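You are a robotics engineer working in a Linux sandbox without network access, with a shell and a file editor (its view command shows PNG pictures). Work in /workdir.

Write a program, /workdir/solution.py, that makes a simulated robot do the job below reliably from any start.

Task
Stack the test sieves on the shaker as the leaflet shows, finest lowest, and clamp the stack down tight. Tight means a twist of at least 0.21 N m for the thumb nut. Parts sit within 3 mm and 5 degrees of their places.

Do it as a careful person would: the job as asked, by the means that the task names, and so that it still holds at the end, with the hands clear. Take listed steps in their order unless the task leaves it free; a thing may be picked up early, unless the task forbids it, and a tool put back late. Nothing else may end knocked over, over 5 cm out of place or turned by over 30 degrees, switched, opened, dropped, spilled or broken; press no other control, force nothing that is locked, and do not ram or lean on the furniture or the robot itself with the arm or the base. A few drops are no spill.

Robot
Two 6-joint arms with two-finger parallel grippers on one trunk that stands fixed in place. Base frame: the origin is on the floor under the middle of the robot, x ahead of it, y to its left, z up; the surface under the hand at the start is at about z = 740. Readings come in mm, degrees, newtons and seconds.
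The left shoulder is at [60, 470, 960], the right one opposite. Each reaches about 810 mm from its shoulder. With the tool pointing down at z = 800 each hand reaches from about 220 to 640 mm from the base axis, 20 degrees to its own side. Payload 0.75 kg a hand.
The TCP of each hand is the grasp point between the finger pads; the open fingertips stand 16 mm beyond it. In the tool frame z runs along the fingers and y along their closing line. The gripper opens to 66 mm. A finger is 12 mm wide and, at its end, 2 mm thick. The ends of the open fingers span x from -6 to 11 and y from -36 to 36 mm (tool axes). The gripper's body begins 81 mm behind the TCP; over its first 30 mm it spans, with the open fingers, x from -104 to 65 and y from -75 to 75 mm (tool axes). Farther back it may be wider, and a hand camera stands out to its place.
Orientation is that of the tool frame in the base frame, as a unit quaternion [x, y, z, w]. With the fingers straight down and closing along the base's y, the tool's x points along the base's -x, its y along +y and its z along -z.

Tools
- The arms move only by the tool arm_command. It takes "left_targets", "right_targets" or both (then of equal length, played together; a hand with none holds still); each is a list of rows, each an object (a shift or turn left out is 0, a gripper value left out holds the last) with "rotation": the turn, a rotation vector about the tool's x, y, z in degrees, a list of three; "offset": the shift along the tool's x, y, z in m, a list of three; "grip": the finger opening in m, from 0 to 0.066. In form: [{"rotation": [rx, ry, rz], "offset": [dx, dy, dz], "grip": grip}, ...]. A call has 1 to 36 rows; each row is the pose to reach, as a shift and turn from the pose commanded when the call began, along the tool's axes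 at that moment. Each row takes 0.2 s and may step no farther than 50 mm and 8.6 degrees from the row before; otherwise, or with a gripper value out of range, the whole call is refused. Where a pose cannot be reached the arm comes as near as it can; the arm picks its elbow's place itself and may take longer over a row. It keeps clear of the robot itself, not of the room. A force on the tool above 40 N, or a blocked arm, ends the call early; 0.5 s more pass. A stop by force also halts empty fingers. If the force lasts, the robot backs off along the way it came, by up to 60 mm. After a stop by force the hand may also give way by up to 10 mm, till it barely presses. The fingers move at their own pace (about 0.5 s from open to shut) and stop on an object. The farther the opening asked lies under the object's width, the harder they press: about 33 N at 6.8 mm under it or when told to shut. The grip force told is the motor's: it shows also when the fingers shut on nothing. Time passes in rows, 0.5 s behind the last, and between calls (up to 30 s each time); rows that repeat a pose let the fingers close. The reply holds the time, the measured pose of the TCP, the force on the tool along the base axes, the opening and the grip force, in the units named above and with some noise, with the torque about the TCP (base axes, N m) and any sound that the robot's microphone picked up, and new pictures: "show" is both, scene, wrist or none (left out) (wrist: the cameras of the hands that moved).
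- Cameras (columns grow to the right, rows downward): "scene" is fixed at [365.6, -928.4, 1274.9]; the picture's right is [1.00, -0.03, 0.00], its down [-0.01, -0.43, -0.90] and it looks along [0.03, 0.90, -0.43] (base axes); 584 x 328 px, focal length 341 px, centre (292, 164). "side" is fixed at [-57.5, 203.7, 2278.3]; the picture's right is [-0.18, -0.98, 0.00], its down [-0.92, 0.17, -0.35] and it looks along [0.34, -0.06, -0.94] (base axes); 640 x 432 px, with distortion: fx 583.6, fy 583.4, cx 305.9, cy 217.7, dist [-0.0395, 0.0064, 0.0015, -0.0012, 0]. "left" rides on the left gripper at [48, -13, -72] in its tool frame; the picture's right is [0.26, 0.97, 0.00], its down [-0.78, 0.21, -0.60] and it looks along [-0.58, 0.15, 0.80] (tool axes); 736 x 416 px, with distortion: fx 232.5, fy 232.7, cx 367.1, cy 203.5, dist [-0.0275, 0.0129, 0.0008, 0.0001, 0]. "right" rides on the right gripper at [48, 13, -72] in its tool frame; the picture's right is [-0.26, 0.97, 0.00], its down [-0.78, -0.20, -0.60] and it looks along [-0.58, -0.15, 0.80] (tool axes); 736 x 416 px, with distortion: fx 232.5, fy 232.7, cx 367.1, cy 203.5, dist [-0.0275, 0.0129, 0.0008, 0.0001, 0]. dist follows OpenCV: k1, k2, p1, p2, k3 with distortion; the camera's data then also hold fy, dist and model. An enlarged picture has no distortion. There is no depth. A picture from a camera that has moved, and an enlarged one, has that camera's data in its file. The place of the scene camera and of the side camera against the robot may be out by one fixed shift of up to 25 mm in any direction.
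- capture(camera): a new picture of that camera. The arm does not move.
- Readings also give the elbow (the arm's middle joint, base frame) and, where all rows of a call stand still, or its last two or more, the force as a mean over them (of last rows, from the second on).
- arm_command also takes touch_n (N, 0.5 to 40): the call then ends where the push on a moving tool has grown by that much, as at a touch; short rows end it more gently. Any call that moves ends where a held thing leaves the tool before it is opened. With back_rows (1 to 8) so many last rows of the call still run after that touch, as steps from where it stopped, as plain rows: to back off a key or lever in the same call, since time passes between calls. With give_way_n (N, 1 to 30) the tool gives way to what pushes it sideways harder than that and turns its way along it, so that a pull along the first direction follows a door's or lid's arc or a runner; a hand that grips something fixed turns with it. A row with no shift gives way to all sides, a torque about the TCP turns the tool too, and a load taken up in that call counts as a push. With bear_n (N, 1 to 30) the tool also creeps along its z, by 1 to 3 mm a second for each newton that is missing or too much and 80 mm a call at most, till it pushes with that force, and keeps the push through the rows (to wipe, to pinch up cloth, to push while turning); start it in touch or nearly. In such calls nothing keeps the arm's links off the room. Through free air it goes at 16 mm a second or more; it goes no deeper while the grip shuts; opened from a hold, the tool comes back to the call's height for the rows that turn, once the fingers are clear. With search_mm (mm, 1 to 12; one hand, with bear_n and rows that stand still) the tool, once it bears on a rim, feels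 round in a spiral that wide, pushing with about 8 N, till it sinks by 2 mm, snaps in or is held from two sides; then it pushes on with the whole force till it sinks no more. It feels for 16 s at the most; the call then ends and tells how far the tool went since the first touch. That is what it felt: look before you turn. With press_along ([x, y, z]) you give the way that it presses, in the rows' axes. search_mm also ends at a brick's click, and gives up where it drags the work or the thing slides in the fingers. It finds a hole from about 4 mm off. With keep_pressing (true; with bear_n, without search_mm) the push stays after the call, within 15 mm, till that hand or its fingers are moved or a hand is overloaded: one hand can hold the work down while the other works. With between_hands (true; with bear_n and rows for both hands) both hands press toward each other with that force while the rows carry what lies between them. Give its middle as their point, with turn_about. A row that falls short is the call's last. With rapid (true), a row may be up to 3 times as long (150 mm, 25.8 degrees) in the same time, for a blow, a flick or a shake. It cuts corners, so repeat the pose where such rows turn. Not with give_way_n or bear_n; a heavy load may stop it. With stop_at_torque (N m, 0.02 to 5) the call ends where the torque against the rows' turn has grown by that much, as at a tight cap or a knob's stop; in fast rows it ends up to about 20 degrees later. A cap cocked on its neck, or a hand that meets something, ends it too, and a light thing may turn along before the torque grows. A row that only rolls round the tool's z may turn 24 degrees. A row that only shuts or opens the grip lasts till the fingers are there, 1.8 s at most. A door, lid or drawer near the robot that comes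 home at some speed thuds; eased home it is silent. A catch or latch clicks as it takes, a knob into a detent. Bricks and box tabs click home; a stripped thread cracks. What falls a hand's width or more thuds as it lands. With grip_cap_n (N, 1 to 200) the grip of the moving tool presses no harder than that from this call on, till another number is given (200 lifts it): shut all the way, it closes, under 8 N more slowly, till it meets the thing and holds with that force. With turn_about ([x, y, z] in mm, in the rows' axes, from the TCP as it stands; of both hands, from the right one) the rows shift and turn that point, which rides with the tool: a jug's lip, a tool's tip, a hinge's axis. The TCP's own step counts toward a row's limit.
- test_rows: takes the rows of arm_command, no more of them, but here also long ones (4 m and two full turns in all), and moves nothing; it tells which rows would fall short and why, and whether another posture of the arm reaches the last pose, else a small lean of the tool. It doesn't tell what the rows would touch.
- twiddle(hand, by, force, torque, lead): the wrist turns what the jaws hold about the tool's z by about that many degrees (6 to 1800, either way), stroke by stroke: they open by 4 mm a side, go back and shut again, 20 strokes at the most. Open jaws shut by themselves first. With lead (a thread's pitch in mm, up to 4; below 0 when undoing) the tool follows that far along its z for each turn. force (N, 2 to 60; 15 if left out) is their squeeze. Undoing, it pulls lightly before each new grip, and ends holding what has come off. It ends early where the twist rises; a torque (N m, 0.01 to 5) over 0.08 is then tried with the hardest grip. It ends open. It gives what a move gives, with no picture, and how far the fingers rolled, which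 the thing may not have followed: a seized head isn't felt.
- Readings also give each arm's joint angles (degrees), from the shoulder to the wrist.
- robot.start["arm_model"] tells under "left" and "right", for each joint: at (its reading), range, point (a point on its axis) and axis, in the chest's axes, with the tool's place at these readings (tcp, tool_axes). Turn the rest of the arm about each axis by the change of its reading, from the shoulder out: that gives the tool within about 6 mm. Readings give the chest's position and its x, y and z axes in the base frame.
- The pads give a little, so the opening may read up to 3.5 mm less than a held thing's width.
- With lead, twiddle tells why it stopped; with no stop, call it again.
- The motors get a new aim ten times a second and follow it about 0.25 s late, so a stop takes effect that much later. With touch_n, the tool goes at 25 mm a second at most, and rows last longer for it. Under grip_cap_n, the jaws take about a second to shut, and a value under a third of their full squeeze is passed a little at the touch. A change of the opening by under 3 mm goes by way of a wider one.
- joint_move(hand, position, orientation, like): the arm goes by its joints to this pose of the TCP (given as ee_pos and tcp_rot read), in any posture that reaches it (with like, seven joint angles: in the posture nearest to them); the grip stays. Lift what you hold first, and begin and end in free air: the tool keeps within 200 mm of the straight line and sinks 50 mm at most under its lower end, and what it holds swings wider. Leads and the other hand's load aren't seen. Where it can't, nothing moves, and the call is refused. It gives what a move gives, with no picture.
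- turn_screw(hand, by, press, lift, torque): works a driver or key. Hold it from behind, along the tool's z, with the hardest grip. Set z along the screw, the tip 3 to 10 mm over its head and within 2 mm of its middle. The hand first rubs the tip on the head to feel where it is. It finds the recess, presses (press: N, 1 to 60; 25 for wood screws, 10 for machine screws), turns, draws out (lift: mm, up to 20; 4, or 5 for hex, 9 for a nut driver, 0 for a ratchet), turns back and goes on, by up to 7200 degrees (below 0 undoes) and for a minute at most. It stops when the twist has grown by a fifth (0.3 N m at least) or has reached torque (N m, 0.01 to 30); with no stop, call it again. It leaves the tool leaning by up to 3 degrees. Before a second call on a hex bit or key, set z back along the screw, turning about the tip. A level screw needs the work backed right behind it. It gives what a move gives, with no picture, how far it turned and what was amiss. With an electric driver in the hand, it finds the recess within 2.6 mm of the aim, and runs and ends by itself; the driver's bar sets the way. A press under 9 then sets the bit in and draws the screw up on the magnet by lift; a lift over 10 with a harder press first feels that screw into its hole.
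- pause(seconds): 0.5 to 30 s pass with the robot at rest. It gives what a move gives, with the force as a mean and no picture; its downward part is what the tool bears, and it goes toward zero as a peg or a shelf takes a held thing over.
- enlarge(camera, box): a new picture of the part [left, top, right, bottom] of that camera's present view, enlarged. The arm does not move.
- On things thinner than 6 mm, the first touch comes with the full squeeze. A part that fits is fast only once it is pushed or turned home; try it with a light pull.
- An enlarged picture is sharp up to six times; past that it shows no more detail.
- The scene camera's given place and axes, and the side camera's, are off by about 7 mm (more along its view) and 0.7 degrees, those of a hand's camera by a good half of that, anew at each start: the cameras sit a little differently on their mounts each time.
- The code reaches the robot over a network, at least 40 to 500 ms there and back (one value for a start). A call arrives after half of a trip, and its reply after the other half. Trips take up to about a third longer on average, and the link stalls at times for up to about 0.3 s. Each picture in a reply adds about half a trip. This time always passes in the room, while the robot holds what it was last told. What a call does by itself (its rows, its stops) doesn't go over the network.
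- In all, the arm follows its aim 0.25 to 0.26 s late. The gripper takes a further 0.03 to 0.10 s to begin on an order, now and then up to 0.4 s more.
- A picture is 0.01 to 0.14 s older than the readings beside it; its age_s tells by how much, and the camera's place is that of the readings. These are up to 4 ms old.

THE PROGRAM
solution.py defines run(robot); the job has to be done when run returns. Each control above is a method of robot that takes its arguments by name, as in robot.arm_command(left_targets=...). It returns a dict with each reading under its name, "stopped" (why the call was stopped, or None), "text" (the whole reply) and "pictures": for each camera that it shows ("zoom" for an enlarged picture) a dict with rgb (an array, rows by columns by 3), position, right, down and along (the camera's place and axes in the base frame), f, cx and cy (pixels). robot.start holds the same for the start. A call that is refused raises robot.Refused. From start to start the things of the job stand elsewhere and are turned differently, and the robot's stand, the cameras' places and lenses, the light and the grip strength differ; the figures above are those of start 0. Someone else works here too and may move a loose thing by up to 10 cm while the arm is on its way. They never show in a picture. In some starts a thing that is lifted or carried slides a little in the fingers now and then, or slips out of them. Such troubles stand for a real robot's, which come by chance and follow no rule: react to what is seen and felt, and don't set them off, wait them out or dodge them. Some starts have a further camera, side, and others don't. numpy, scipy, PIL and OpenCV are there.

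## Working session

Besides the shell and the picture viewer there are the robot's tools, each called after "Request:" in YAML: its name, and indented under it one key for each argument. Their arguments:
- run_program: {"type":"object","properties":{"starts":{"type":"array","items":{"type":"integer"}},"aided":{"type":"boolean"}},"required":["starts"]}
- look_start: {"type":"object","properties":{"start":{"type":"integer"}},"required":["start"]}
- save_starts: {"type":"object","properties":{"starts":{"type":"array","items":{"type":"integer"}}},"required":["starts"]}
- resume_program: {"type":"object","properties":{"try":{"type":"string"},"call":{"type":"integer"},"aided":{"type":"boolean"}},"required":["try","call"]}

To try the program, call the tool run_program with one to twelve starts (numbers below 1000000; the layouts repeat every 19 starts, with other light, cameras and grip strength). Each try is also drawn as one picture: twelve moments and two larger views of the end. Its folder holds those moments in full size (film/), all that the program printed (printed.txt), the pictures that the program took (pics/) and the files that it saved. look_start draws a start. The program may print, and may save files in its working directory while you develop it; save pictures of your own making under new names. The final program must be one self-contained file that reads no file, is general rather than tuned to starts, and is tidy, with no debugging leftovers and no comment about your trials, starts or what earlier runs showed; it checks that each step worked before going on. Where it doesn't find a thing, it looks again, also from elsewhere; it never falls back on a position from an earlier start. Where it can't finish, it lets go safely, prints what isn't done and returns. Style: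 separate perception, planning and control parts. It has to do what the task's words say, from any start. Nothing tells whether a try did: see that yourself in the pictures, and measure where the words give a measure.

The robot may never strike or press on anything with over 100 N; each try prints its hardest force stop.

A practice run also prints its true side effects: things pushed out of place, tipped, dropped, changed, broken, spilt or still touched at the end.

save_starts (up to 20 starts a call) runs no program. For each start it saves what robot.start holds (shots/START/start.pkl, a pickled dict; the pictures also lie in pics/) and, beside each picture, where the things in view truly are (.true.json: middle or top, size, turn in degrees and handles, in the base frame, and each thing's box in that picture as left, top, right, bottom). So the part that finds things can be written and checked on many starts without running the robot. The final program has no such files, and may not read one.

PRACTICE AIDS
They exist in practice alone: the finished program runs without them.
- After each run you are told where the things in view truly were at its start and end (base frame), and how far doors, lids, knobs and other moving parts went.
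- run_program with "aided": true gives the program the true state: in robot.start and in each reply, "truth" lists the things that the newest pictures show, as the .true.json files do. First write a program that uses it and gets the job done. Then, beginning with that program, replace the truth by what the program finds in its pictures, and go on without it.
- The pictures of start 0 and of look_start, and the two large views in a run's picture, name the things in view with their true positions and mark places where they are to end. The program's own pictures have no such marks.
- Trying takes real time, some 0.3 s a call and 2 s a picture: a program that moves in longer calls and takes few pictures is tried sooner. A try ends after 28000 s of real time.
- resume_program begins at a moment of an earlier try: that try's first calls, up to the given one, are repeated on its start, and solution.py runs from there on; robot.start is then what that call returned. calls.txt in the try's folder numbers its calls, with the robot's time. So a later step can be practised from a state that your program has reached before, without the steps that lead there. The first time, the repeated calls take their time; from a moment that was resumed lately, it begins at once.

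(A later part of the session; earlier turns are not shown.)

```bash
cd /workdir; cat src/e_scene.py
```

```text
RINGS = ("pan", "purple", "blue", "green", "yellow", "orange", "red", "black")
HUES = {"purple": 268, "blue": 214, "green": 135, "yellow": 47, "orange": 24, "red": 2}
STACK = RINGS + ("cover",)
NUTS = ("first nut", "second nut")
SHAPES = {"shaker": Shaker(), "pan": Pan(), **{name: Sieve() for name in RINGS[1:]},
          "cover": Cover(), "yoke": Yoke(), **{name: Nut() for name in NUTS}}


class Scene:
    """Finds the things in pictures and keeps the belief about them up to date."""
    CORNER, CELLS, CELL = np.array([200.0, -680.0]), (330, 760), 2.0
    ON_TABLE, FALLEN = (40, 40, 0.1, 0.1, 0.1, 4), (5, 5, 5, 7, 7, 4)
    STEADY, SLID = (0.5, 0.3, 0.5, 0.7, 1.2, 0.7), (3, 0.6, 3.5, 3, 12, 4)
    LABEL_LEASTS = (0.8, 15, 0.15), (0.9, 5, 0.25)  # fit, degrees in view, contrast

    def __init__(self, belief):
        self.belief, self.bodies = belief, belief.bodies

    def screens(self, view, body=None):
        camera = self.belief.camera(view.hand)
        found = [(other.shape.solids, inv(self.belief.place(other)) @ camera, -1.0)
                 for other in self.belief.known() if other is not body]
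        return found + [(Fingers(opening).solids, inv(self.belief.tool(hand)) @ camera, 1.0)
                        for hand, opening in self.belief.openings.items()]

    def match(self, view, body, within=None, detail=None):
        """Fits a body, or a detail of it, in a picture; within says how many mm off its line of sight it may lie."""
        pose, motion = self.belief.sight(view.hand, body)
        cov = motion @ self.belief.cov @ motion.T
        if within:
            ray = inv(pose)[:3, 3] / norm(pose[:3, 3])
            across = np.c_[np.eye(3) - np.outer(ray, ray), np.zeros((3, 3))]
            cov = cov - cov @ across.T @ np.linalg.solve(across @ cov @ across.T + within ** 2 * np.eye(3), across @ cov)
        return Match(view, detail or body.shape, pose, cov, [] if body.slot is None else self.screens(view, body))

    def track(self, view, body, support=0.6, share=0.25, detail=None):
        match = self.match(view, body, detail=detail)
        found = match.support >= support and match.share >= share
        if found:
            self.belief.absorb(view.hand, body, match)
            body.quality = max(body.quality, match.score * match.share)
        return found

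    def track_load(self, view, body):
        """Tracks a held part, which lies about as before or has slid in the fingers. A ring swings about the pinch."""
        def pinched():
            return bearing((inv(body.pose) @ Fingers.pinch)[:, 3])

        before, fits, spot = self.belief.cov.copy(), [], pinched()
        for spread, handicap in ((self.STEADY, 0), (self.SLID, 0.02)):
            self.belief.cov = before.copy()
            self.belief.loosen(body, spread, Fingers.pinch)
            match = self.match(view, body)
            fits.append((match.score - handicap, self.belief.cov))
        self.belief.cov = max(fits, key=lambda fit: fit[0])[1]
        found = self.track(view, body, 0.65, 0.12)
        if body.name in RINGS:
            self.belief.respin(body, pinched() - spot)
        return found

    def track_fingers(self, view):
        fingers = Body("fingers", Fingers(view.opening), None)
        fingers.pose, fingers.holder = np.eye(4), view.hand
        return self.track(view, fingers, 0.8)

    def shown(self, view, body):
        """The share of a body's outline that a picture should show."""
        points = carry(self.belief.sight(view.hand, body)[0], body.shape.stencil[::4, :3])
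        return (view.contains(points) & unscreened(points, self.screens(view, body))).mean()

    def candidates(self, view, shape, count):
        """The places on the table where the shape's outline best fits the picture, as seen from above."""
        top = TABLE_Z + shape.height
        cells = np.stack(np.indices(self.CELLS), -1) * self.CELL + self.CORNER
        points = carry(inv(self.belief.camera(view.hand)),
                       np.dstack([cells, np.full(self.CELLS, top + shape.stencil[0, 2])]))
        steep = self.belief.camera(view.hand)[2, 3] - top > 0.3 * norm(points, axis=2)
        valid = cv2.erode((view.contains(points) & steep).astype(np.uint8), np.ones((5, 5)))
        field = cv2.GaussianBlur(edge_field(sample(view.tone, view.project(points))) * valid[..., None], (0, 0), 1.0)
        half = int(shape.radius / self.CELL) + 2
        yaws = np.arange(0, shape.period, 4 * DEG) if shape.period else [0.0]
        best, best_yaw = np.zeros(self.CELLS), np.zeros(self.CELLS)
        for yaw in yaws:
            spots = np.rint(carry(turn_z(yaw), shape.stencil[:, :3])[:, :2] / self.CELL).astype(int) + half
            along = carry(turn_z(yaw), shape.stencil[:, 3:])
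            kernel = np.zeros((2 * half + 1, 2 * half + 1, 2), np.float32)
            np.add.at(kernel, tuple(spots.T), doubled(along[:, :2] * (1, -1)) / len(spots))
            fit = sum(cv2.filter2D(field[..., i], -1, kernel[..., i], borderType=cv2.BORDER_CONSTANT) for i in (0, 1))
            best_yaw[fit > best] = yaw
            best = np.maximum(best, fit)
        peaks = np.argwhere((best == maximum_filter(best, 15)) & (best > 0.3))
        peaks = sorted(map(tuple, peaks), key=lambda cell: -best[cell])
        poses = [upright(*cells[cell], top, best_yaw[cell]) for cell in peaks]
        return [pose for pose in poses if not self.taken(pose, shape)][:count]

    def taken(self, pose, shape):
        """Whether a known thing stands where this one would."""
        girth = shape.half_width if isinstance(shape, Yoke) else min(shape.radius, 60)
        points = pose[None, :3, 3] + np.array([[0, 0, 0], [0, 0, -8], [0, 0, -16]])
        return any(distance_to(solid, carry(inv(other.pose), points)).min() < 0.6 * girth
                   for other in self.belief.known() if other.holder is None for solid in other.shape.solids)

    def colours(self, view, match, points):
        """The colours at these points of a matched body, over the colour of the table around it."""
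        eye, shape = inv(match.pose)[:3, 3], match.shape
        around = np.vstack([circle(shape.radius + gap, -shape.height, 40) for gap in (14, 24)])[:, :3]
        around = around[~hidden_by(shape.solids[0], around, eye, 3)]
        found = []
        for group in (points, around):
            group = carry(match.pose, group)
            group = group[view.contains(group, 1) & unscreened(group, match.screens)]
            if not len(group):
                return np.zeros((1, 3))
            found.append(sample(view.rgb, view.project(group)[None])[0].astype(float))
        table = found[1][found[1].sum(1) >= np.median(found[1].sum(1))]
        return found[0] / np.maximum(np.median(table, 0), 1)

    def paint(self, view, match):
        """Hue, saturation and lightness of a matched body."""
        eye, shape = inv(match.pose)[:3, 3], match.shape
        if isinstance(shape, Sieve):
            spots = np.vstack([circle(37.25, 0, 40), facing(circle(shape.radius, -9, 60), eye),
                               seen_into(circle(shape.bore, -8, 60), eye, shape.bore - 0.5)])
        else:
            spots = circle(0.7 * shape.radius, shape.stencil[0, 2], 40)
        colours = self.colours(view, match, spots[:, :3])
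        chroma = np.ptp(colours, axis=1) / (colours.max(1) + 0.05)
        vivid = np.median(colours[chroma >= np.median(chroma)], 0)
        hue, saturation, _ = cv2.cvtColor(vivid.astype(np.float32)[None, None], cv2.COLOR_RGB2HSV)[0, 0]
        return hue, saturation, np.percentile(colours.mean(1), 30)

    def fit_at(self, view, name, pose, spread=ON_TABLE):
        """Fits the named body at a candidate place, without changing the belief."""
        body = self.bodies[name]
        kept = body.pose, body.holder, self.belief.cov.copy()
        self.belief.assume(body, pose, spread)
        match = self.match(view, body, 9 if isinstance(body.shape, (Sieve, Cover, Nut)) else 4)
        body.pose, body.holder, self.belief.cov = kept
        return match

    def adopt(self, view, name, pose, match, spread=ON_TABLE):
        body = self.bodies[name]
        self.belief.assume(body, pose, spread)
        self.belief.absorb(view.hand, body, match)
        body.label_known, body.quality = False, match.score * match.share

    def find_shaker(self, view):
        for pose in self.candidates(view, SHAPES["shaker"], 3):
            pose = upright(*pose[:3, 3], wrap(heading(pose), math.pi))
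            match = self.fit_at(view, "shaker", pose)
            if match.support > 0.8 and match.share > 0.3:
                self.adopt(view, "shaker", pose, match)
                return True
        return False

    def ring_name(self, view, match):
        hue, saturation, lightness = self.paint(view, match)
        if saturation > 0.28:
            return min(HUES, key=lambda name: abs(wrap(hue - HUES[name], 360)))
        return "black" if lightness < 0.29 else "pan"

    def brassy(self, view, match):
        hue, saturation, lightness = self.paint(view, match)
        return 25 < hue < 70 and saturation > 0.15 or lightness > 1.1 and match.score > 0.7

    def dark(self, view, match):
        """Whether a matched yoke is darker than the table all along its top."""
        top = np.r_[outline(85, 8, 0, 5), outline(80, 3, 0, 5)][:, :3]
        return np.percentile(self.colours(view, match, top).mean(1), 85) < 0.92

    def clutter(self, view, match):
        """The share of a body's surroundings that is not plain table."""
        eye, shape = inv(match.pose)[:3, 3], match.shape
        around = np.vstack([circle(shape.radius + gap, -shape.height, 60) for gap in (14, 24)])[:, :3]
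        points = carry(match.pose, around[~hidden_by(shape.solids[0], around, eye, 10)])
        points = points[view.contains(points) & unscreened(points, match.screens)]
        return (norm(sample(view.field(1.0), view.project(points)[None]), axis=2) > 0.45).mean() if len(points) else 1.0

    def identify(self, view, kind, pose):
        """The name, pose and match of what lies at a candidate place, if it is one of the parts."""
        poses = {name: upright(*pose[:2, 3], TABLE_Z + SHAPES[name].height, heading(pose)) for name in SHAPES}
        match = self.fit_at(view, kind, poses[kind])
        if match.share < 0.6 or kind != "yoke" and self.clutter(view, match) > 0.3:
            return None
        if self.taken(self.belief.camera(view.hand) @ match.pose, match.shape):
            return None
        name = kind
        if kind == "black" and match.score > 0.3:
            name = self.ring_name(view, match)
            if name == "pan":
                rivals = {rival: self.fit_at(view, rival, poses[rival]) for rival in ("pan", "cover")}
                name = max(rivals, key=lambda rival: rivals[rival].score)
                match = rivals[name]
        elif kind in NUTS:
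            if not self.brassy(view, match):
                return None
            name = next((nut for nut in NUTS if self.bodies[nut].pose is None), None)
        least = 0.48 if name in STACK else 0.6
        return (name, poses[name], match) if name and match.score > least else None

    def sweep(self, view):
        """Checks the parts that a picture should show on the table, and looks in it for the missing ones."""
        shaker = self.bodies["shaker"]
        if shaker.pose is None:
            if not self.find_shaker(view):
                return
        elif self.shown(view, shaker) > 0.3:
            self.track(view, shaker, 0.8, 0.2)
        eye = self.belief.camera(view.hand)[:2, 3]
        for body in sorted(self.belief.known(), key=lambda body: norm(body.pose[:2, 3] - eye)):
            if body is not shaker and not body.placed and not body.holder and self.shown(view, body) > 0.8:
                if not self.track(view, body, 0.65):
                    body.pose = None
        for kind, names in (("black", STACK), (NUTS[0], NUTS), ("yoke", ("yoke",))):
            if any(self.bodies[name].pose is None or self.bodies[name].quality < 0.5 for name in names):
                for pose in self.candidates(view, SHAPES[kind], len(names) + 3):
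                    found = not self.taken(pose, SHAPES[kind]) and self.identify(view, kind, pose)
                    if found and self.outdoes(self.bodies[found[0]], found[2]):
                        self.adopt(view, *found)

    @staticmethod
    def outdoes(body, match):
        return body.pose is None or not body.placed and not body.holder and match.score * match.share > body.quality + 0.05

    def relief(self, places):
        """The height of the table, or of what stands on it, at these places."""
        heights = np.full(len(places), TABLE_Z)
        for body in sorted((body for body in self.belief.known() if not body.holder), key=lambda body: body.pose[2, 3]):
            local = carry(inv(body.pose), np.c_[places, heights])[:, :2]
            for solid in body.shape.solids:
                top = -solid[solid[:, 2].argmax(), 3]
                inside = distance_to(solid, np.c_[local, np.full(len(local), top - 0.1)]) < 0
                hollow = Sieve.floor[1] * (norm(local, axis=1) < Sieve.floor[0]) if body.name in RINGS else 0
                heights = np.where(inside, np.maximum(heights, body.pose[2, 3] + top + hollow), heights)
        return heights

    def rests(self, shape, centre, reach=200.0, step=4.0):
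        """The poses in which a part can come to rest round a place: at each spot, those in which it lies lowest."""
        half = reach + shape.radius
        axis = np.arange(-half, half + 1, 2.0)
        grid = np.stack(np.meshgrid(axis, axis), -1)
        relief = self.relief(grid.reshape(-1, 2) + centre).reshape(grid.shape[:2]).astype(np.float32)
        spots = np.array(list(itertools.product(np.arange(-reach, reach + 1, step), repeat=2)))
        if shape.period:
            families = [[turn_z(yaw * DEG) @ turn_y(pitch * DEG) for pitch in range(-42, 43, 7)] for yaw in range(0, 180, 5)]
        else:
            families = [[turn_z(side) @ turn_y(pitch * DEG) @ turn_z(-side) for pitch in range(0, 71, 10)
                         for side in np.linspace(0, 2 * math.pi, 1 + round(32 * math.sin(pitch * DEG)), endpoint=False)]]
        poses = []
        for family in families:
            attitudes = np.array([attitude @ shift(z=shape.height / 2) for attitude in family])
            hulls = [carry(attitude, shape.hull) for attitude in attitudes]
            heights = np.array([(sample(relief, (spots[:, None] + hull[:, :2] + half) / 2) - hull[:, 2]).max(1) for hull in hulls])
            which, where = np.nonzero(heights < heights.min(0) + 2.5)
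            poses.append(attitudes[which])
            poses[-1][:, :3, 3] += np.c_[spots[where] + centre, heights[which, where]]
        return np.concatenate(poses)

    def find_fallen(self, view, body, rests, least):
        """Looks in a picture for a part that lies in about one of these poses, and fits with at least this score."""
        marks = body.shape.stencil[::len(body.shape.stencil) // 36]
        marks = np.c_[np.r_[marks[:, :3], marks[:, :3] + marks[:, 3:]], np.ones(2 * len(marks))]
        eye = self.belief.camera(view.hand)
        camera, sight = inv(eye), eye[:3, 3] - rests[:, :3, 3]
        rests = rests[view.contains(carry(camera, rests[:, :3, 3])) & ((sight * rests[:, :3, 2]).sum(1) > 0.45 * norm(sight, axis=1))]
        fits = np.zeros(len(rests))
        for i in range(0, len(rests), 5000):
            pixels, ahead = np.split(view.project((camera @ rests[i:i + 5000] @ marks.T).transpose(0, 2, 1)[..., :3]), 2, 1)
            normals = (ahead - pixels).reshape(-1, 2)[:, ::-1] * (1, -1)
            normals = doubled(normals / (norm(normals, axis=1, keepdims=True) + 1e-9)).reshape(pixels.shape)
            fits[i:i + 5000] = (sample(view.field(2.5), pixels) * normals).sum(2).mean(1)
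        found = []
        for _ in range(min(len(rests), 14)):
            pose = rests[fits.argmax()]
            fits[(norm(rests[:, :3, 3] - pose[:3, 3], axis=1) < 14) & (rests[:, :3, 2] @ pose[:3, 2] > 0.94)] = -np.inf
            match = self.fit_at(view, body.name, pose, self.FALLEN)
            score = match.score - sum(0.07 for place in body.sightings if norm(place - carry(eye, match.pose[:3, 3])) < 15)
            if match.share > 0.55 and score > least and self.could_be(view, body, match):
                found.append((score * min(match.share, 0.8), pose, match))
        if found:
            self.adopt(view, body.name, *max(found, key=lambda fit: fit[0])[1:], self.FALLEN)
            body.sightings.append(body.pose[:3, 3])
        return bool(found)

    def could_be(self, view, body, match):
        """Whether a match has this part's colour, and is not another part over again."""
        pose = self.belief.camera(view.hand) @ match.pose
        middle = carry(pose, np.array([0, 0, -body.shape.height / 2]))
        if any(norm(carry(other.pose, np.array([0, 0, -other.shape.height / 2])) - middle) < 11
               and (other.name in NUTS) == (body.name in NUTS) for other in self.belief.known() if not other.holder):
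            return False
        if body.name in NUTS:
            return self.brassy(view, match)
        if body.name == "yoke":
            return self.dark(view, match)
        return self.ring_name(view, match) in (("pan", "black") if body.name == "cover" else (body.name,))

    def read_label(self, view, body):
        """Turns a sieve's frame so that its x runs through the two labels: whiter than the wall above and below them."""
        pose = self.belief.sight(view.hand, body)[0]
        wall = circle(body.shape.radius, -9, 360)[:, :3]
        sight, points = inv(pose)[:3, 3] - wall, carry(pose, wall)
        seen = (sight[:, :2] * wall[:, :2]).sum(1) > 0.25 * body.shape.radius * norm(sight, axis=1)
        wall = wall[seen & view.contains(points) & unscreened(points, self.screens(view, body))]
        if len(wall) < 50:
            return
        rows = np.stack([carry(pose @ shift(z=z), wall) for z in np.arange(-7.5, 8)])
        colours = np.log(sample(view.rgb, view.project(rows)) + 5.0)
        white = colours.min(2) - (0.8 * colours.max(2) if body.name in HUES else 0)
        white = white[4:-4].max(0) - np.maximum(white[:2].mean(0), white[-2:].mean(0))
        yaws = np.arange(0, 180, 0.5) * DEG
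        masks = np.clip((body.shape.label - abs(wrap(np.arctan2(wall[:, 1], wall[:, 0]) - yaws[:, None], math.pi))) / DEG + 0.5, 0, 1)
        offsets = masks - masks.mean(1, keepdims=True)
        fits = offsets @ white / (norm(offsets, axis=1) * norm(white - white.mean()) + 1e-9)
        best = fits.argmax()
        found = fits[best], masks[best].sum(), offsets[best] @ white / (offsets[best] @ offsets[best] + 1e-9)
        if np.greater(found, self.LABEL_LEASTS).all(1).any():
            self.belief.respin(body, yaws[best])
            body.label_known = True
```

```bash
cd /workdir; cp -r src src_v49; cat src/c_belief.py; cat src/g_control.py; cat dev/snap.py; cat dev/t_top.py
```

```text
# -------------------------------------------------------------- perception

class Body:
    """A thing on the table (holder None, pose in the base frame) or in a hand (pose in its tool frame).

    A part that left the hand by mishap may lie anyhow: fell is the pose that it fell from, and
    sightings are the places where it has seemed to lie since.
    """

    def __init__(self, name, shape, slot):
        self.name, self.shape, self.slot = name, shape, slot
        self.pose = self.holder = self.fell = None
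        self.placed = self.label_known = False
        self.quality, self.sightings, self.misses = 0.0, [], []

    def unseat(self):
        """The part is to be taken up from its place again."""
        if self.placed:
            self.placed, self.fell = False, self.pose

    def lose(self, fell):
        self.pose = self.holder = None
        self.fell = fell

    def miss(self):
        """The part is not where it was thought to be. Missed twice, it may lie askew at the first place."""
        self.unseat()
        self.misses.append(self.pose)
        self.lose(self.misses[0] if self.fell is None and len(self.misses) > 1 else self.fell)


class Belief:
    """One Kalman filter over the poses of all things and the errors of both arms.

    An arm's true pose differs from its readings by an offset, a scale and a sag of the joints, by
    the place of its base, and by a drift that is only the same at nearby poses.
    """
    OFFSET, SCALE, SAG, BASE, DRIFT, MOUNT = (slice(6 * i, 6 * i + 6) for i in range(6))
    SPREAD = np.r_[np.array([1.5, 1.5, 1.5, 3, 3, 3]) * DEG, [0.008] * 6, np.array([0, 1, 1, 1, 1, 0]) * 0.4 * DEG / 300,
                   [6, 6, 6], [0.5 * DEG] * 3, [0.8] * 3, [0.22 * DEG] * 3, [3, 3, 5], [0.6 * DEG] * 3]
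    MID_POSTURE = np.array([0, 40, 70, 0, 70, 0]) * DEG

    def __init__(self, chains, mounts, shapes):
        self.chains, self.mounts = chains, mounts
        size = len(self.SPREAD)
        self.slots = {hand: np.arange(size) + size * i for i, hand in enumerate(HANDS)}
        self.errors = {hand: np.zeros(size) for hand in HANDS}
        self.postures, self.openings = {}, {}
        self.bodies = {name: Body(name, shape, np.arange(6) + 2 * size + 6 * i)
                       for i, (name, shape) in enumerate(shapes.items())}
        self.cov = np.diag(np.r_[self.SPREAD, self.SPREAD, np.zeros(6 * len(shapes))] ** 2)

    def known(self):
        return [body for body in self.bodies.values() if body.pose is not None]

    def _tool(self, hand, q):
        chain, error = self.chains[hand], self.errors[hand]
        frames = chain.frames(q)
        twists = chain.twists(frames)
        lever = twists[2] + np.cross(twists[3:].T, carry(frames[-1], np.array([0, 0, -110.0])))[:, 2]
        away = q - self.MID_POSTURE
        about = shift(*chain.shoulder)
        pose = (about @ to_pose(error[self.BASE]) @ inv(about)
                @ chain.tool(q + error[self.OFFSET] + error[self.SCALE] * away + error[self.SAG] * lever))
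        return pose @ to_pose(error[self.DRIFT]), np.c_[twists, twists * away, twists * lever,
                                                        adjoint(about), adjoint(pose), np.zeros((6, 6))]

    def tool(self, hand, q=None):
        """Where the tool truly is, now or in the posture q."""
        return self._tool(hand, self.postures[hand] if q is None else q)[0]

    def mount(self, hand):
        return self.mounts[hand] @ to_pose(self.errors[hand][self.MOUNT])

    def camera(self, hand):
        return self.tool(hand) @ self.mount(hand)

    def place(self, body):
        return body.pose if body.holder is None else self.tool(body.holder) @ body.pose

    def posture_for(self, hand, goal, rounds=4):
        """The posture to be read when the tool truly is at goal."""
        chain, read = self.chains[hand], goal
        for _ in range(rounds):
            q = chain.joints(read)
            read = chain.tool(q) @ inv(self.tool(hand, q)) @ goal
        return chain.joints(read)

    def moved(self, hand, q):
        if hand in self.postures:
            step = to_step(inv(self.chains[hand].tool(self.postures[hand])) @ self.chains[hand].tool(q))
            keep = math.exp(-norm(step[:3]) / 200 - norm(step[3:]) / (45 * DEG))
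            rows = self.slots[hand][self.DRIFT]
            self.errors[hand][self.DRIFT] *= keep
            self.cov[rows] *= keep
            self.cov[:, rows] *= keep
            self.cov[rows, rows] += (1 - keep ** 2) * self.SPREAD[self.DRIFT] ** 2
        self.postures[hand] = q

    def assume(self, body, pose, spread, holder=None):
        """Forgets what was known of a body's pose.

        The spread, in mm and degrees along its axes, is relative to the holder or else to the shaker.
        """
        body.pose, body.holder = pose, holder
        self.cov[body.slot] = self.cov[:, body.slot] = 0
        shaker = self.bodies["shaker"]
        if holder is None and body is not shaker:
            follow = adjoint(inv(pose) @ shaker.pose)
            self.cov[body.slot] = follow @ self.cov[shaker.slot]
            self.cov[:, body.slot] = self.cov[:, shaker.slot] @ follow.T
        self.loosen(body, spread)

    def loosen(self, body, spread, about=None):
        """Lets a body move by this spread, along its own axes or those of the frame about."""
        motion = np.eye(6) if about is None else adjoint(inv(body.pose) @ about)
        motion = motion * spread * [1, 1, 1, DEG, DEG, DEG]
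        self.cov[np.ix_(body.slot, body.slot)] += motion @ motion.T

    def respin(self, body, angle):
        """Turns the frame of a round body about its axis."""
        body.pose = body.pose @ turn_z(angle)
        change = adjoint(turn_z(-angle))
        self.cov[body.slot] = change @ self.cov[body.slot]
        self.cov[:, body.slot] = self.cov[:, body.slot] @ change.T

    def sight(self, hand, body):
        """A body's pose in a hand's camera, and how it depends on the state."""
        tool, by_arm = self._tool(hand, self.postures[hand])
        camera, place = tool @ self.mount(hand), self.place(body)
        motion = np.zeros((6, len(self.cov)))
        motion[:, self.slots[hand]] -= by_arm
        motion[:, self.slots[hand][self.MOUNT]] -= adjoint(camera)
        if body.holder:
            motion[:, self.slots[body.holder]] += self._tool(body.holder, self.postures[body.holder])[1]
        if body.slot is not None:
            motion[:, body.slot] += adjoint(place)
        return inv(camera) @ place, adjoint(inv(place)) @ motion

    def absorb(self, hand, body, match):
        """Updates the state with a match of the body's edges in that hand's picture."""
        by_size = np.r_[(inv(match.pose)[:3, 3] - match.middle) / match.shape.radius, 0, 0, 0]
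        doubt = match.shape.doubt * np.c_[adjoint(shift(*match.middle)) * [1, 1, 1, DEG, DEG, DEG], by_size]
        soften = inv(4 * np.eye(6) + match.information @ doubt @ doubt.T)
        information, pull = soften @ match.information, soften @ match.pull
        total = np.zeros(len(self.cov))
        for _ in range(3):
            pose, motion = self.sight(hand, body)
            gain = self.cov @ motion.T @ inv(np.eye(6) + information @ motion @ self.cov @ motion.T)
            change = gain @ (pull - information @ (to_step(inv(match.pose) @ pose) - motion @ total)) - total
            total += change
            for side in HANDS:
                self.errors[side] += change[self.slots[side]]
            for other in self.known():
                other.pose = other.pose @ to_pose(change[other.slot])
        self.cov -= gain @ information @ motion @ self.cov
        self.cov = (self.cov + self.cov.T) / 2


# ----------------------------------------------------------------- control

def read_tool(reply, hand):
    pose = shift(*reply[hand + "_ee_pos"])
    pose[:3, :3] = Rotation.from_quat(reply[hand + "_tcp_rot"]).as_matrix()
    return pose


def read_camera(picture):
    pose = shift(*picture["position"])
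    pose[:3, :3] = Rotation.from_matrix(np.c_[picture["right"], picture["down"], picture["along"]]).as_matrix()
    return pose


class Arm:
    """Drives one arm.

    plan is the posture it should be in, aim the one that the motors are told, q the one it is in. Each
    joint trails its aim by a sag under load and by its friction, on the side that it last turned to.
    """

    def __init__(self, robot, hand, belief):
        self.robot, self.hand, self.belief, self.chain = robot, hand, belief, belief.chains[hand]
        self.load, self.shut = None, False
        self.read(robot.start)
        self.forget_aim()

    def read(self, reply):
        self.opening, self.angles = reply[self.hand + "_gripper_width"], list(reply[self.hand + "_joint angles"])
        self.belief.openings[self.hand] = self.opening
        self.wrench = np.r_[reply[self.hand + "_wrist_force"], reply[self.hand + "_ft_torque"]]
        self.stand_at(read_tool(reply, self.hand))

    def stand_at(self, pose):
        self.q = self.chain.joints(pose)
        self.belief.moved(self.hand, self.q)

    def tool(self):
        return self.belief.tool(self.hand)

    def lag(self, q):
        on_elbow = 0.49 * math.sin(q[1] + q[2]) + 0.08 * math.sin(q[1] + q[2] + q[4])
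        on_shoulder = on_elbow + 0.73 * math.sin(q[1])
        sag = np.array([0, -1.28 * on_shoulder, -1.25 * on_elbow, 0, -0.07, 0])
        friction = np.array([0.25, 0.87 * max(on_shoulder, 0.3), 1.05 * on_elbow, 0.2, 0.15, 0.33])
        return (sag + self.sides * friction) * DEG

    def forget_aim(self):
        self.plan, self.aim, self.sides, self.aim_known = self.q, self.q, np.zeros(6), False

    def reset_aim(self):
        """Rows count from an aim that is not told; a move to an absolute pose makes it known."""
        self.plan = self.q
        self.glide(self.q + self.lag(self.q))

    def glide(self, aim):
        """One short move by the joints, which ends more exactly than rows do."""
        pose = self.chain.tool(aim)
        try:
            reply = self.robot.joint_move(hand=self.hand, position=pose[:3, 3].tolist(),
                                          orientation=Rotation.from_matrix(pose[:3, :3]).as_quat().tolist(),
                                          like=self.angles)
        except self.robot.Refused:
            return self.play([aim])
        self.aim, self.aim_known = aim, True
        self.take(reply)

    def take(self, reply):
        self.read(reply)
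        if reply["stopped"] or "out of reach" in reply["text"]:
            self.forget_aim()
            raise Stopped(f"the {self.hand} arm stopped: {reply['stopped'] or 'out of reach'}")

    def play(self, aims, grip=None, **options):
        """Takes the aim through these postures, a row each."""
        queue, rows = list(aims), []
        self.shut = self.shut if grip is None else grip == 0
        start = last = self.chain.tool(self.aim)
        previous = self.aim
        while queue:
            pose = self.chain.tool(queue[0])
            step, total = to_step(inv(last) @ pose), to_step(inv(start) @ pose)
            if norm(step[:3]) > 48 or norm(step[3:]) > 8.3 * DEG:
                queue.insert(0, (previous + queue[0]) / 2)
                continue
            rows.append({"offset": (total[:3] / 1000).tolist(), "rotation": (total[3:] / DEG).tolist()})
            if grip is not None:
                rows[-1]["grip"] = grip / 1000
            previous, last = queue.pop(0), pose
            if not queue or len(rows) == 36 or norm(total[3:]) > 150 * DEG:
                reply = self.robot.arm_command(**{self.hand + "_targets": rows}, **options)
                self.aim, start, rows = previous, last, []
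                self.take(reply)

    def grip(self, opening, **options):
        self.play([self.aim], opening, **options)

    def spaced(self, path, stride, swing):
        """Postures along a path from the planned one, one a row, eased in and out."""
        path = np.array([self.plan, *path])
        fine = np.vstack([path[:1]] + [np.linspace(a, b, 2 + int(abs(b - a).max() / (2 * DEG)))[1:]
                                       for a, b in zip(path, path[1:])])
        tools = [self.chain.tool(q) for q in fine]
        steps = np.array([to_step(inv(a) @ b) for a, b in zip(tools, tools[1:])])
        time = np.r_[0, np.cumsum(np.maximum(norm(steps[:, :3], axis=1) / stride, norm(steps[:, 3:], axis=1) / swing) + 1e-9)]
        count = math.ceil(time[-1] + 1) if time[-1] > 0.5 else 1
        speed = np.minimum(1, np.minimum(np.arange(count) + 1, count - np.arange(count)) / 2)
        marks = np.cumsum(speed) / speed.sum() * time[-1]
        return np.array([np.interp(marks, time, column) for column in fine.T]).T

    def follow(self, path, stride=32.0, swing=7 * DEG, grip=None, **options):
        """Follows postures, leading each joint by its lag."""
        aims, turned = [], self.plan
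        for self.plan in self.spaced(path, stride, swing):
            going = abs(self.plan - turned) > 0.06 * DEG
            self.sides = np.where(going, np.sign(self.plan - turned), self.sides)
            turned = np.where(going, self.plan, turned)
            aims.append(self.plan + self.lag(self.plan))
        self.play(aims, grip, **options)

    def lift(self, height):
        self.slide(np.array([0, 0, height]), 12.0)

    def sink(self, depth):
        """Goes straight down: the waist is given no lead, so that it stays put, and shoulder and elbow keep theirs."""
        q = self.chain.joints(shift(z=-depth) @ self.chain.tool(self.plan))
        self.sides = np.r_[0, self.sides[1:3], self.sides_for(q)[3:]]
        self.plan = q
        self.glide(q + self.lag(q))

    def slide(self, way, stride):
        """Goes straight by this way from the planned pose."""
        pose = self.belief.tool(self.hand, self.plan)
        self.follow([self.belief.posture_for(self.hand, shift(*share * way) @ pose)
                     for share in np.linspace(0, 1, 2 + int(norm(way) / 6))[1:]], stride)

    def feel_down(self):
        """Feels round on what the load stands on until it sinks into its hole, if there is one near."""
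        self.read(self.robot.arm_command(**{self.hand + "_targets": [{}] * 2}, bear_n=5, search_mm=2.5,
                                         press_along=(-self.tool()[2, :3]).tolist()))
        self.forget_aim()
        self.reset_aim()

    def sides_for(self, q):
        return np.where(abs(q - self.plan) > 0.06 * DEG, np.sign(q - self.plan), self.sides)

    def step_to(self, q):
        self.sides, self.plan = self.sides_for(q), q
        self.glide(q + self.lag(q))

    def miss(self, goal, spot):
        """The shift of a spot that rides with the tool, and the turn, that are left to the goal; base axes."""
        tool = self.tool()
        return np.r_[carry(goal, spot) - carry(tool, spot), to_step(goal @ inv(tool))[3:]]

    def dock(self, goal, spot, angle):
        """Corrects what is left to the goal; turns smaller than angle are let be.

        The arm backs off and comes down again with every joint turning the same way each time, so
        that friction leaves the same lag each time.
        """
        miss, centre = self.miss(goal, spot), carry(self.tool(), spot)
        miss[3:] *= norm(miss[3:]) > angle
        miss[:3] *= 1 - 0.4 * np.exp(-(miss[:3] / 1.2) ** 2)
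        true = shift(*centre) @ to_pose(miss) @ shift(*-centre) @ self.belief.tool(self.hand, self.plan)
        end = self.belief.posture_for(self.hand, true)
        pose = self.chain.tool(end)
        back = self.chain.joints(shift(z=8) @ pose)
        back[:3] = np.minimum(back, end - 0.5 * DEG)[:3]
        wrist = self.chain.frames(back)[3, :3, 3] - self.chain.frames(end)[3, :3, 3]
        self.step_to(self.chain.joints(shift(*wrist) @ pose))
        self.step_to(end)

    def near(self, goal, spot, across, height, angle):
        miss = self.miss(goal, spot)
        return norm(miss[:2]) < across and abs(miss[2]) < height and norm(miss[3:]) < angle

    def settle(self, goal, spot, across, height, angle, tries=5):
        for _ in range(tries):
            if self.near(goal, spot, across, height, angle):
                return True
            self.dock(goal, spot, 0.85 * angle)
        return self.near(goal, spot, across, height, angle)


class Eyes:
    """Takes pictures with the hands' cameras."""
    AHEAD = (160, 0, 576, 235)

    def __init__(self, robot, arms):
        self.robot, self.arms = robot, arms
        self.lenses = {hand: View(hand, robot.start["pictures"][hand], arms[hand].opening) for hand in HANDS}

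    def picture(self, hand, box=None):
        arm = self.arms[hand]
        if box is None:
            picture = self.robot.capture(camera=hand)["pictures"][hand]
        else:
            picture = self.robot.enlarge(camera=hand, box=[int(round(edge)) for edge in box])["pictures"]["zoom"]
        arm.stand_at(read_camera(picture) @ inv(arm.belief.mounts[hand]))
        return View(hand, picture, arm.opening)

    def on(self, hand, *bodies):
        """An enlarged picture that takes in these bodies."""
        lens, belief = self.lenses[hand], self.arms[hand].belief
        points = np.vstack([carry(belief.sight(hand, body)[0], body.shape.stencil[:, :3] - (0, 0, depth))
                            for body in bodies for depth in (0, body.shape.height)])
        pixels = np.clip(lens.project(points), 0, lens.size)
        low, high = pixels.min(0) - 16, pixels.max(0) + 16
        least = points[:, 2].min() / lens.focal[0]
        size = lens.size * np.clip(((high - low) / lens.size).max(), min(0.25 / least, 0.6), 1)
        corner = np.clip((low + high - size) / 2, 0, lens.size - size)
        return self.picture(hand, [*corner, *(corner + size)] if size[0] < 0.9 * lens.size[0] else None)


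"""loads a saved look"""
from lib import *
class FakeChain(Chain):
    def __init__(s,d): s.__dict__.update(d)
def belief_of(S):
    B=Belief({h:FakeChain(S['chains'][h]) for h in HANDS},S['mounts'],SHAPES); B.errors=S['errors']; B.postures=S['postures']; B.cov=S['cov']; B.openings=S.get('openings',{h:S['arms'][h]['opening'] for h in HANDS})
    for n,d in S['bodies'].items(): B.bodies[n].__dict__.update(d)
    return B
def snap(f,n):
    d=pickle.load(open(f'/workdir/runs/{f}/s{n:03d}.pkl','rb')); B=belief_of(d['state'])
    v=View(d['hand'],dict(rgb=cv2.imdecode(d['png'],1),f=d['f'][0],fy=d['f'][1],cx=d['c'][0]+.5,cy=d['c'][1]+.5,dist=d['dist']),d['opening'])
    return v,B,d
def sixs(T): s=to_step(T); return np.r_[s[:3],s[3:]/DEG]
def let_slip(self, arm):
    G.setdefault('drops', []).append(arm.load.name)
    arm.grip(arm.load.shape.opening); self.robot.pause(seconds=1); arm.lift(20); arm.grip(0)
    log('DROP', arm.load.name, 'from', (inv(self.shaker.pose) @ self.belief.place(arm.load))[:3, 3])
    raise Stopped('injected')
@hook(Job, 'line_up')
def _(old, self, arm, watcher, goal):
    rng = G.setdefault('rng', np.random.default_rng(int(abs(self.robot.start['left_ee_pos'][0]) * 100)))
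    chosen = G.setdefault('chosen', [RINGS[rng.integers(2, 8)], ('cover', NUTS[1])[rng.integers(2)]])
    if arm.load.name in chosen and arm.load.name not in G.get('drops', []): let_slip(self, arm)
    return old(self, arm, watcher, goal)
@hook(Job, 'drift')
def _(old, self):
    r = old(self); G['drifts'] = G.get('drifts', 0) + 1
    return 9 if G['drifts'] == 1 else r
@hook(Job, 'pick')
def _(old, self, body, *a):
    old(self, body, *a)
    if body.name == 'yoke' and G.get('drifts') and 'yoke' not in G.get('drops', []): let_slip(self, self.arms[body.holder])
```

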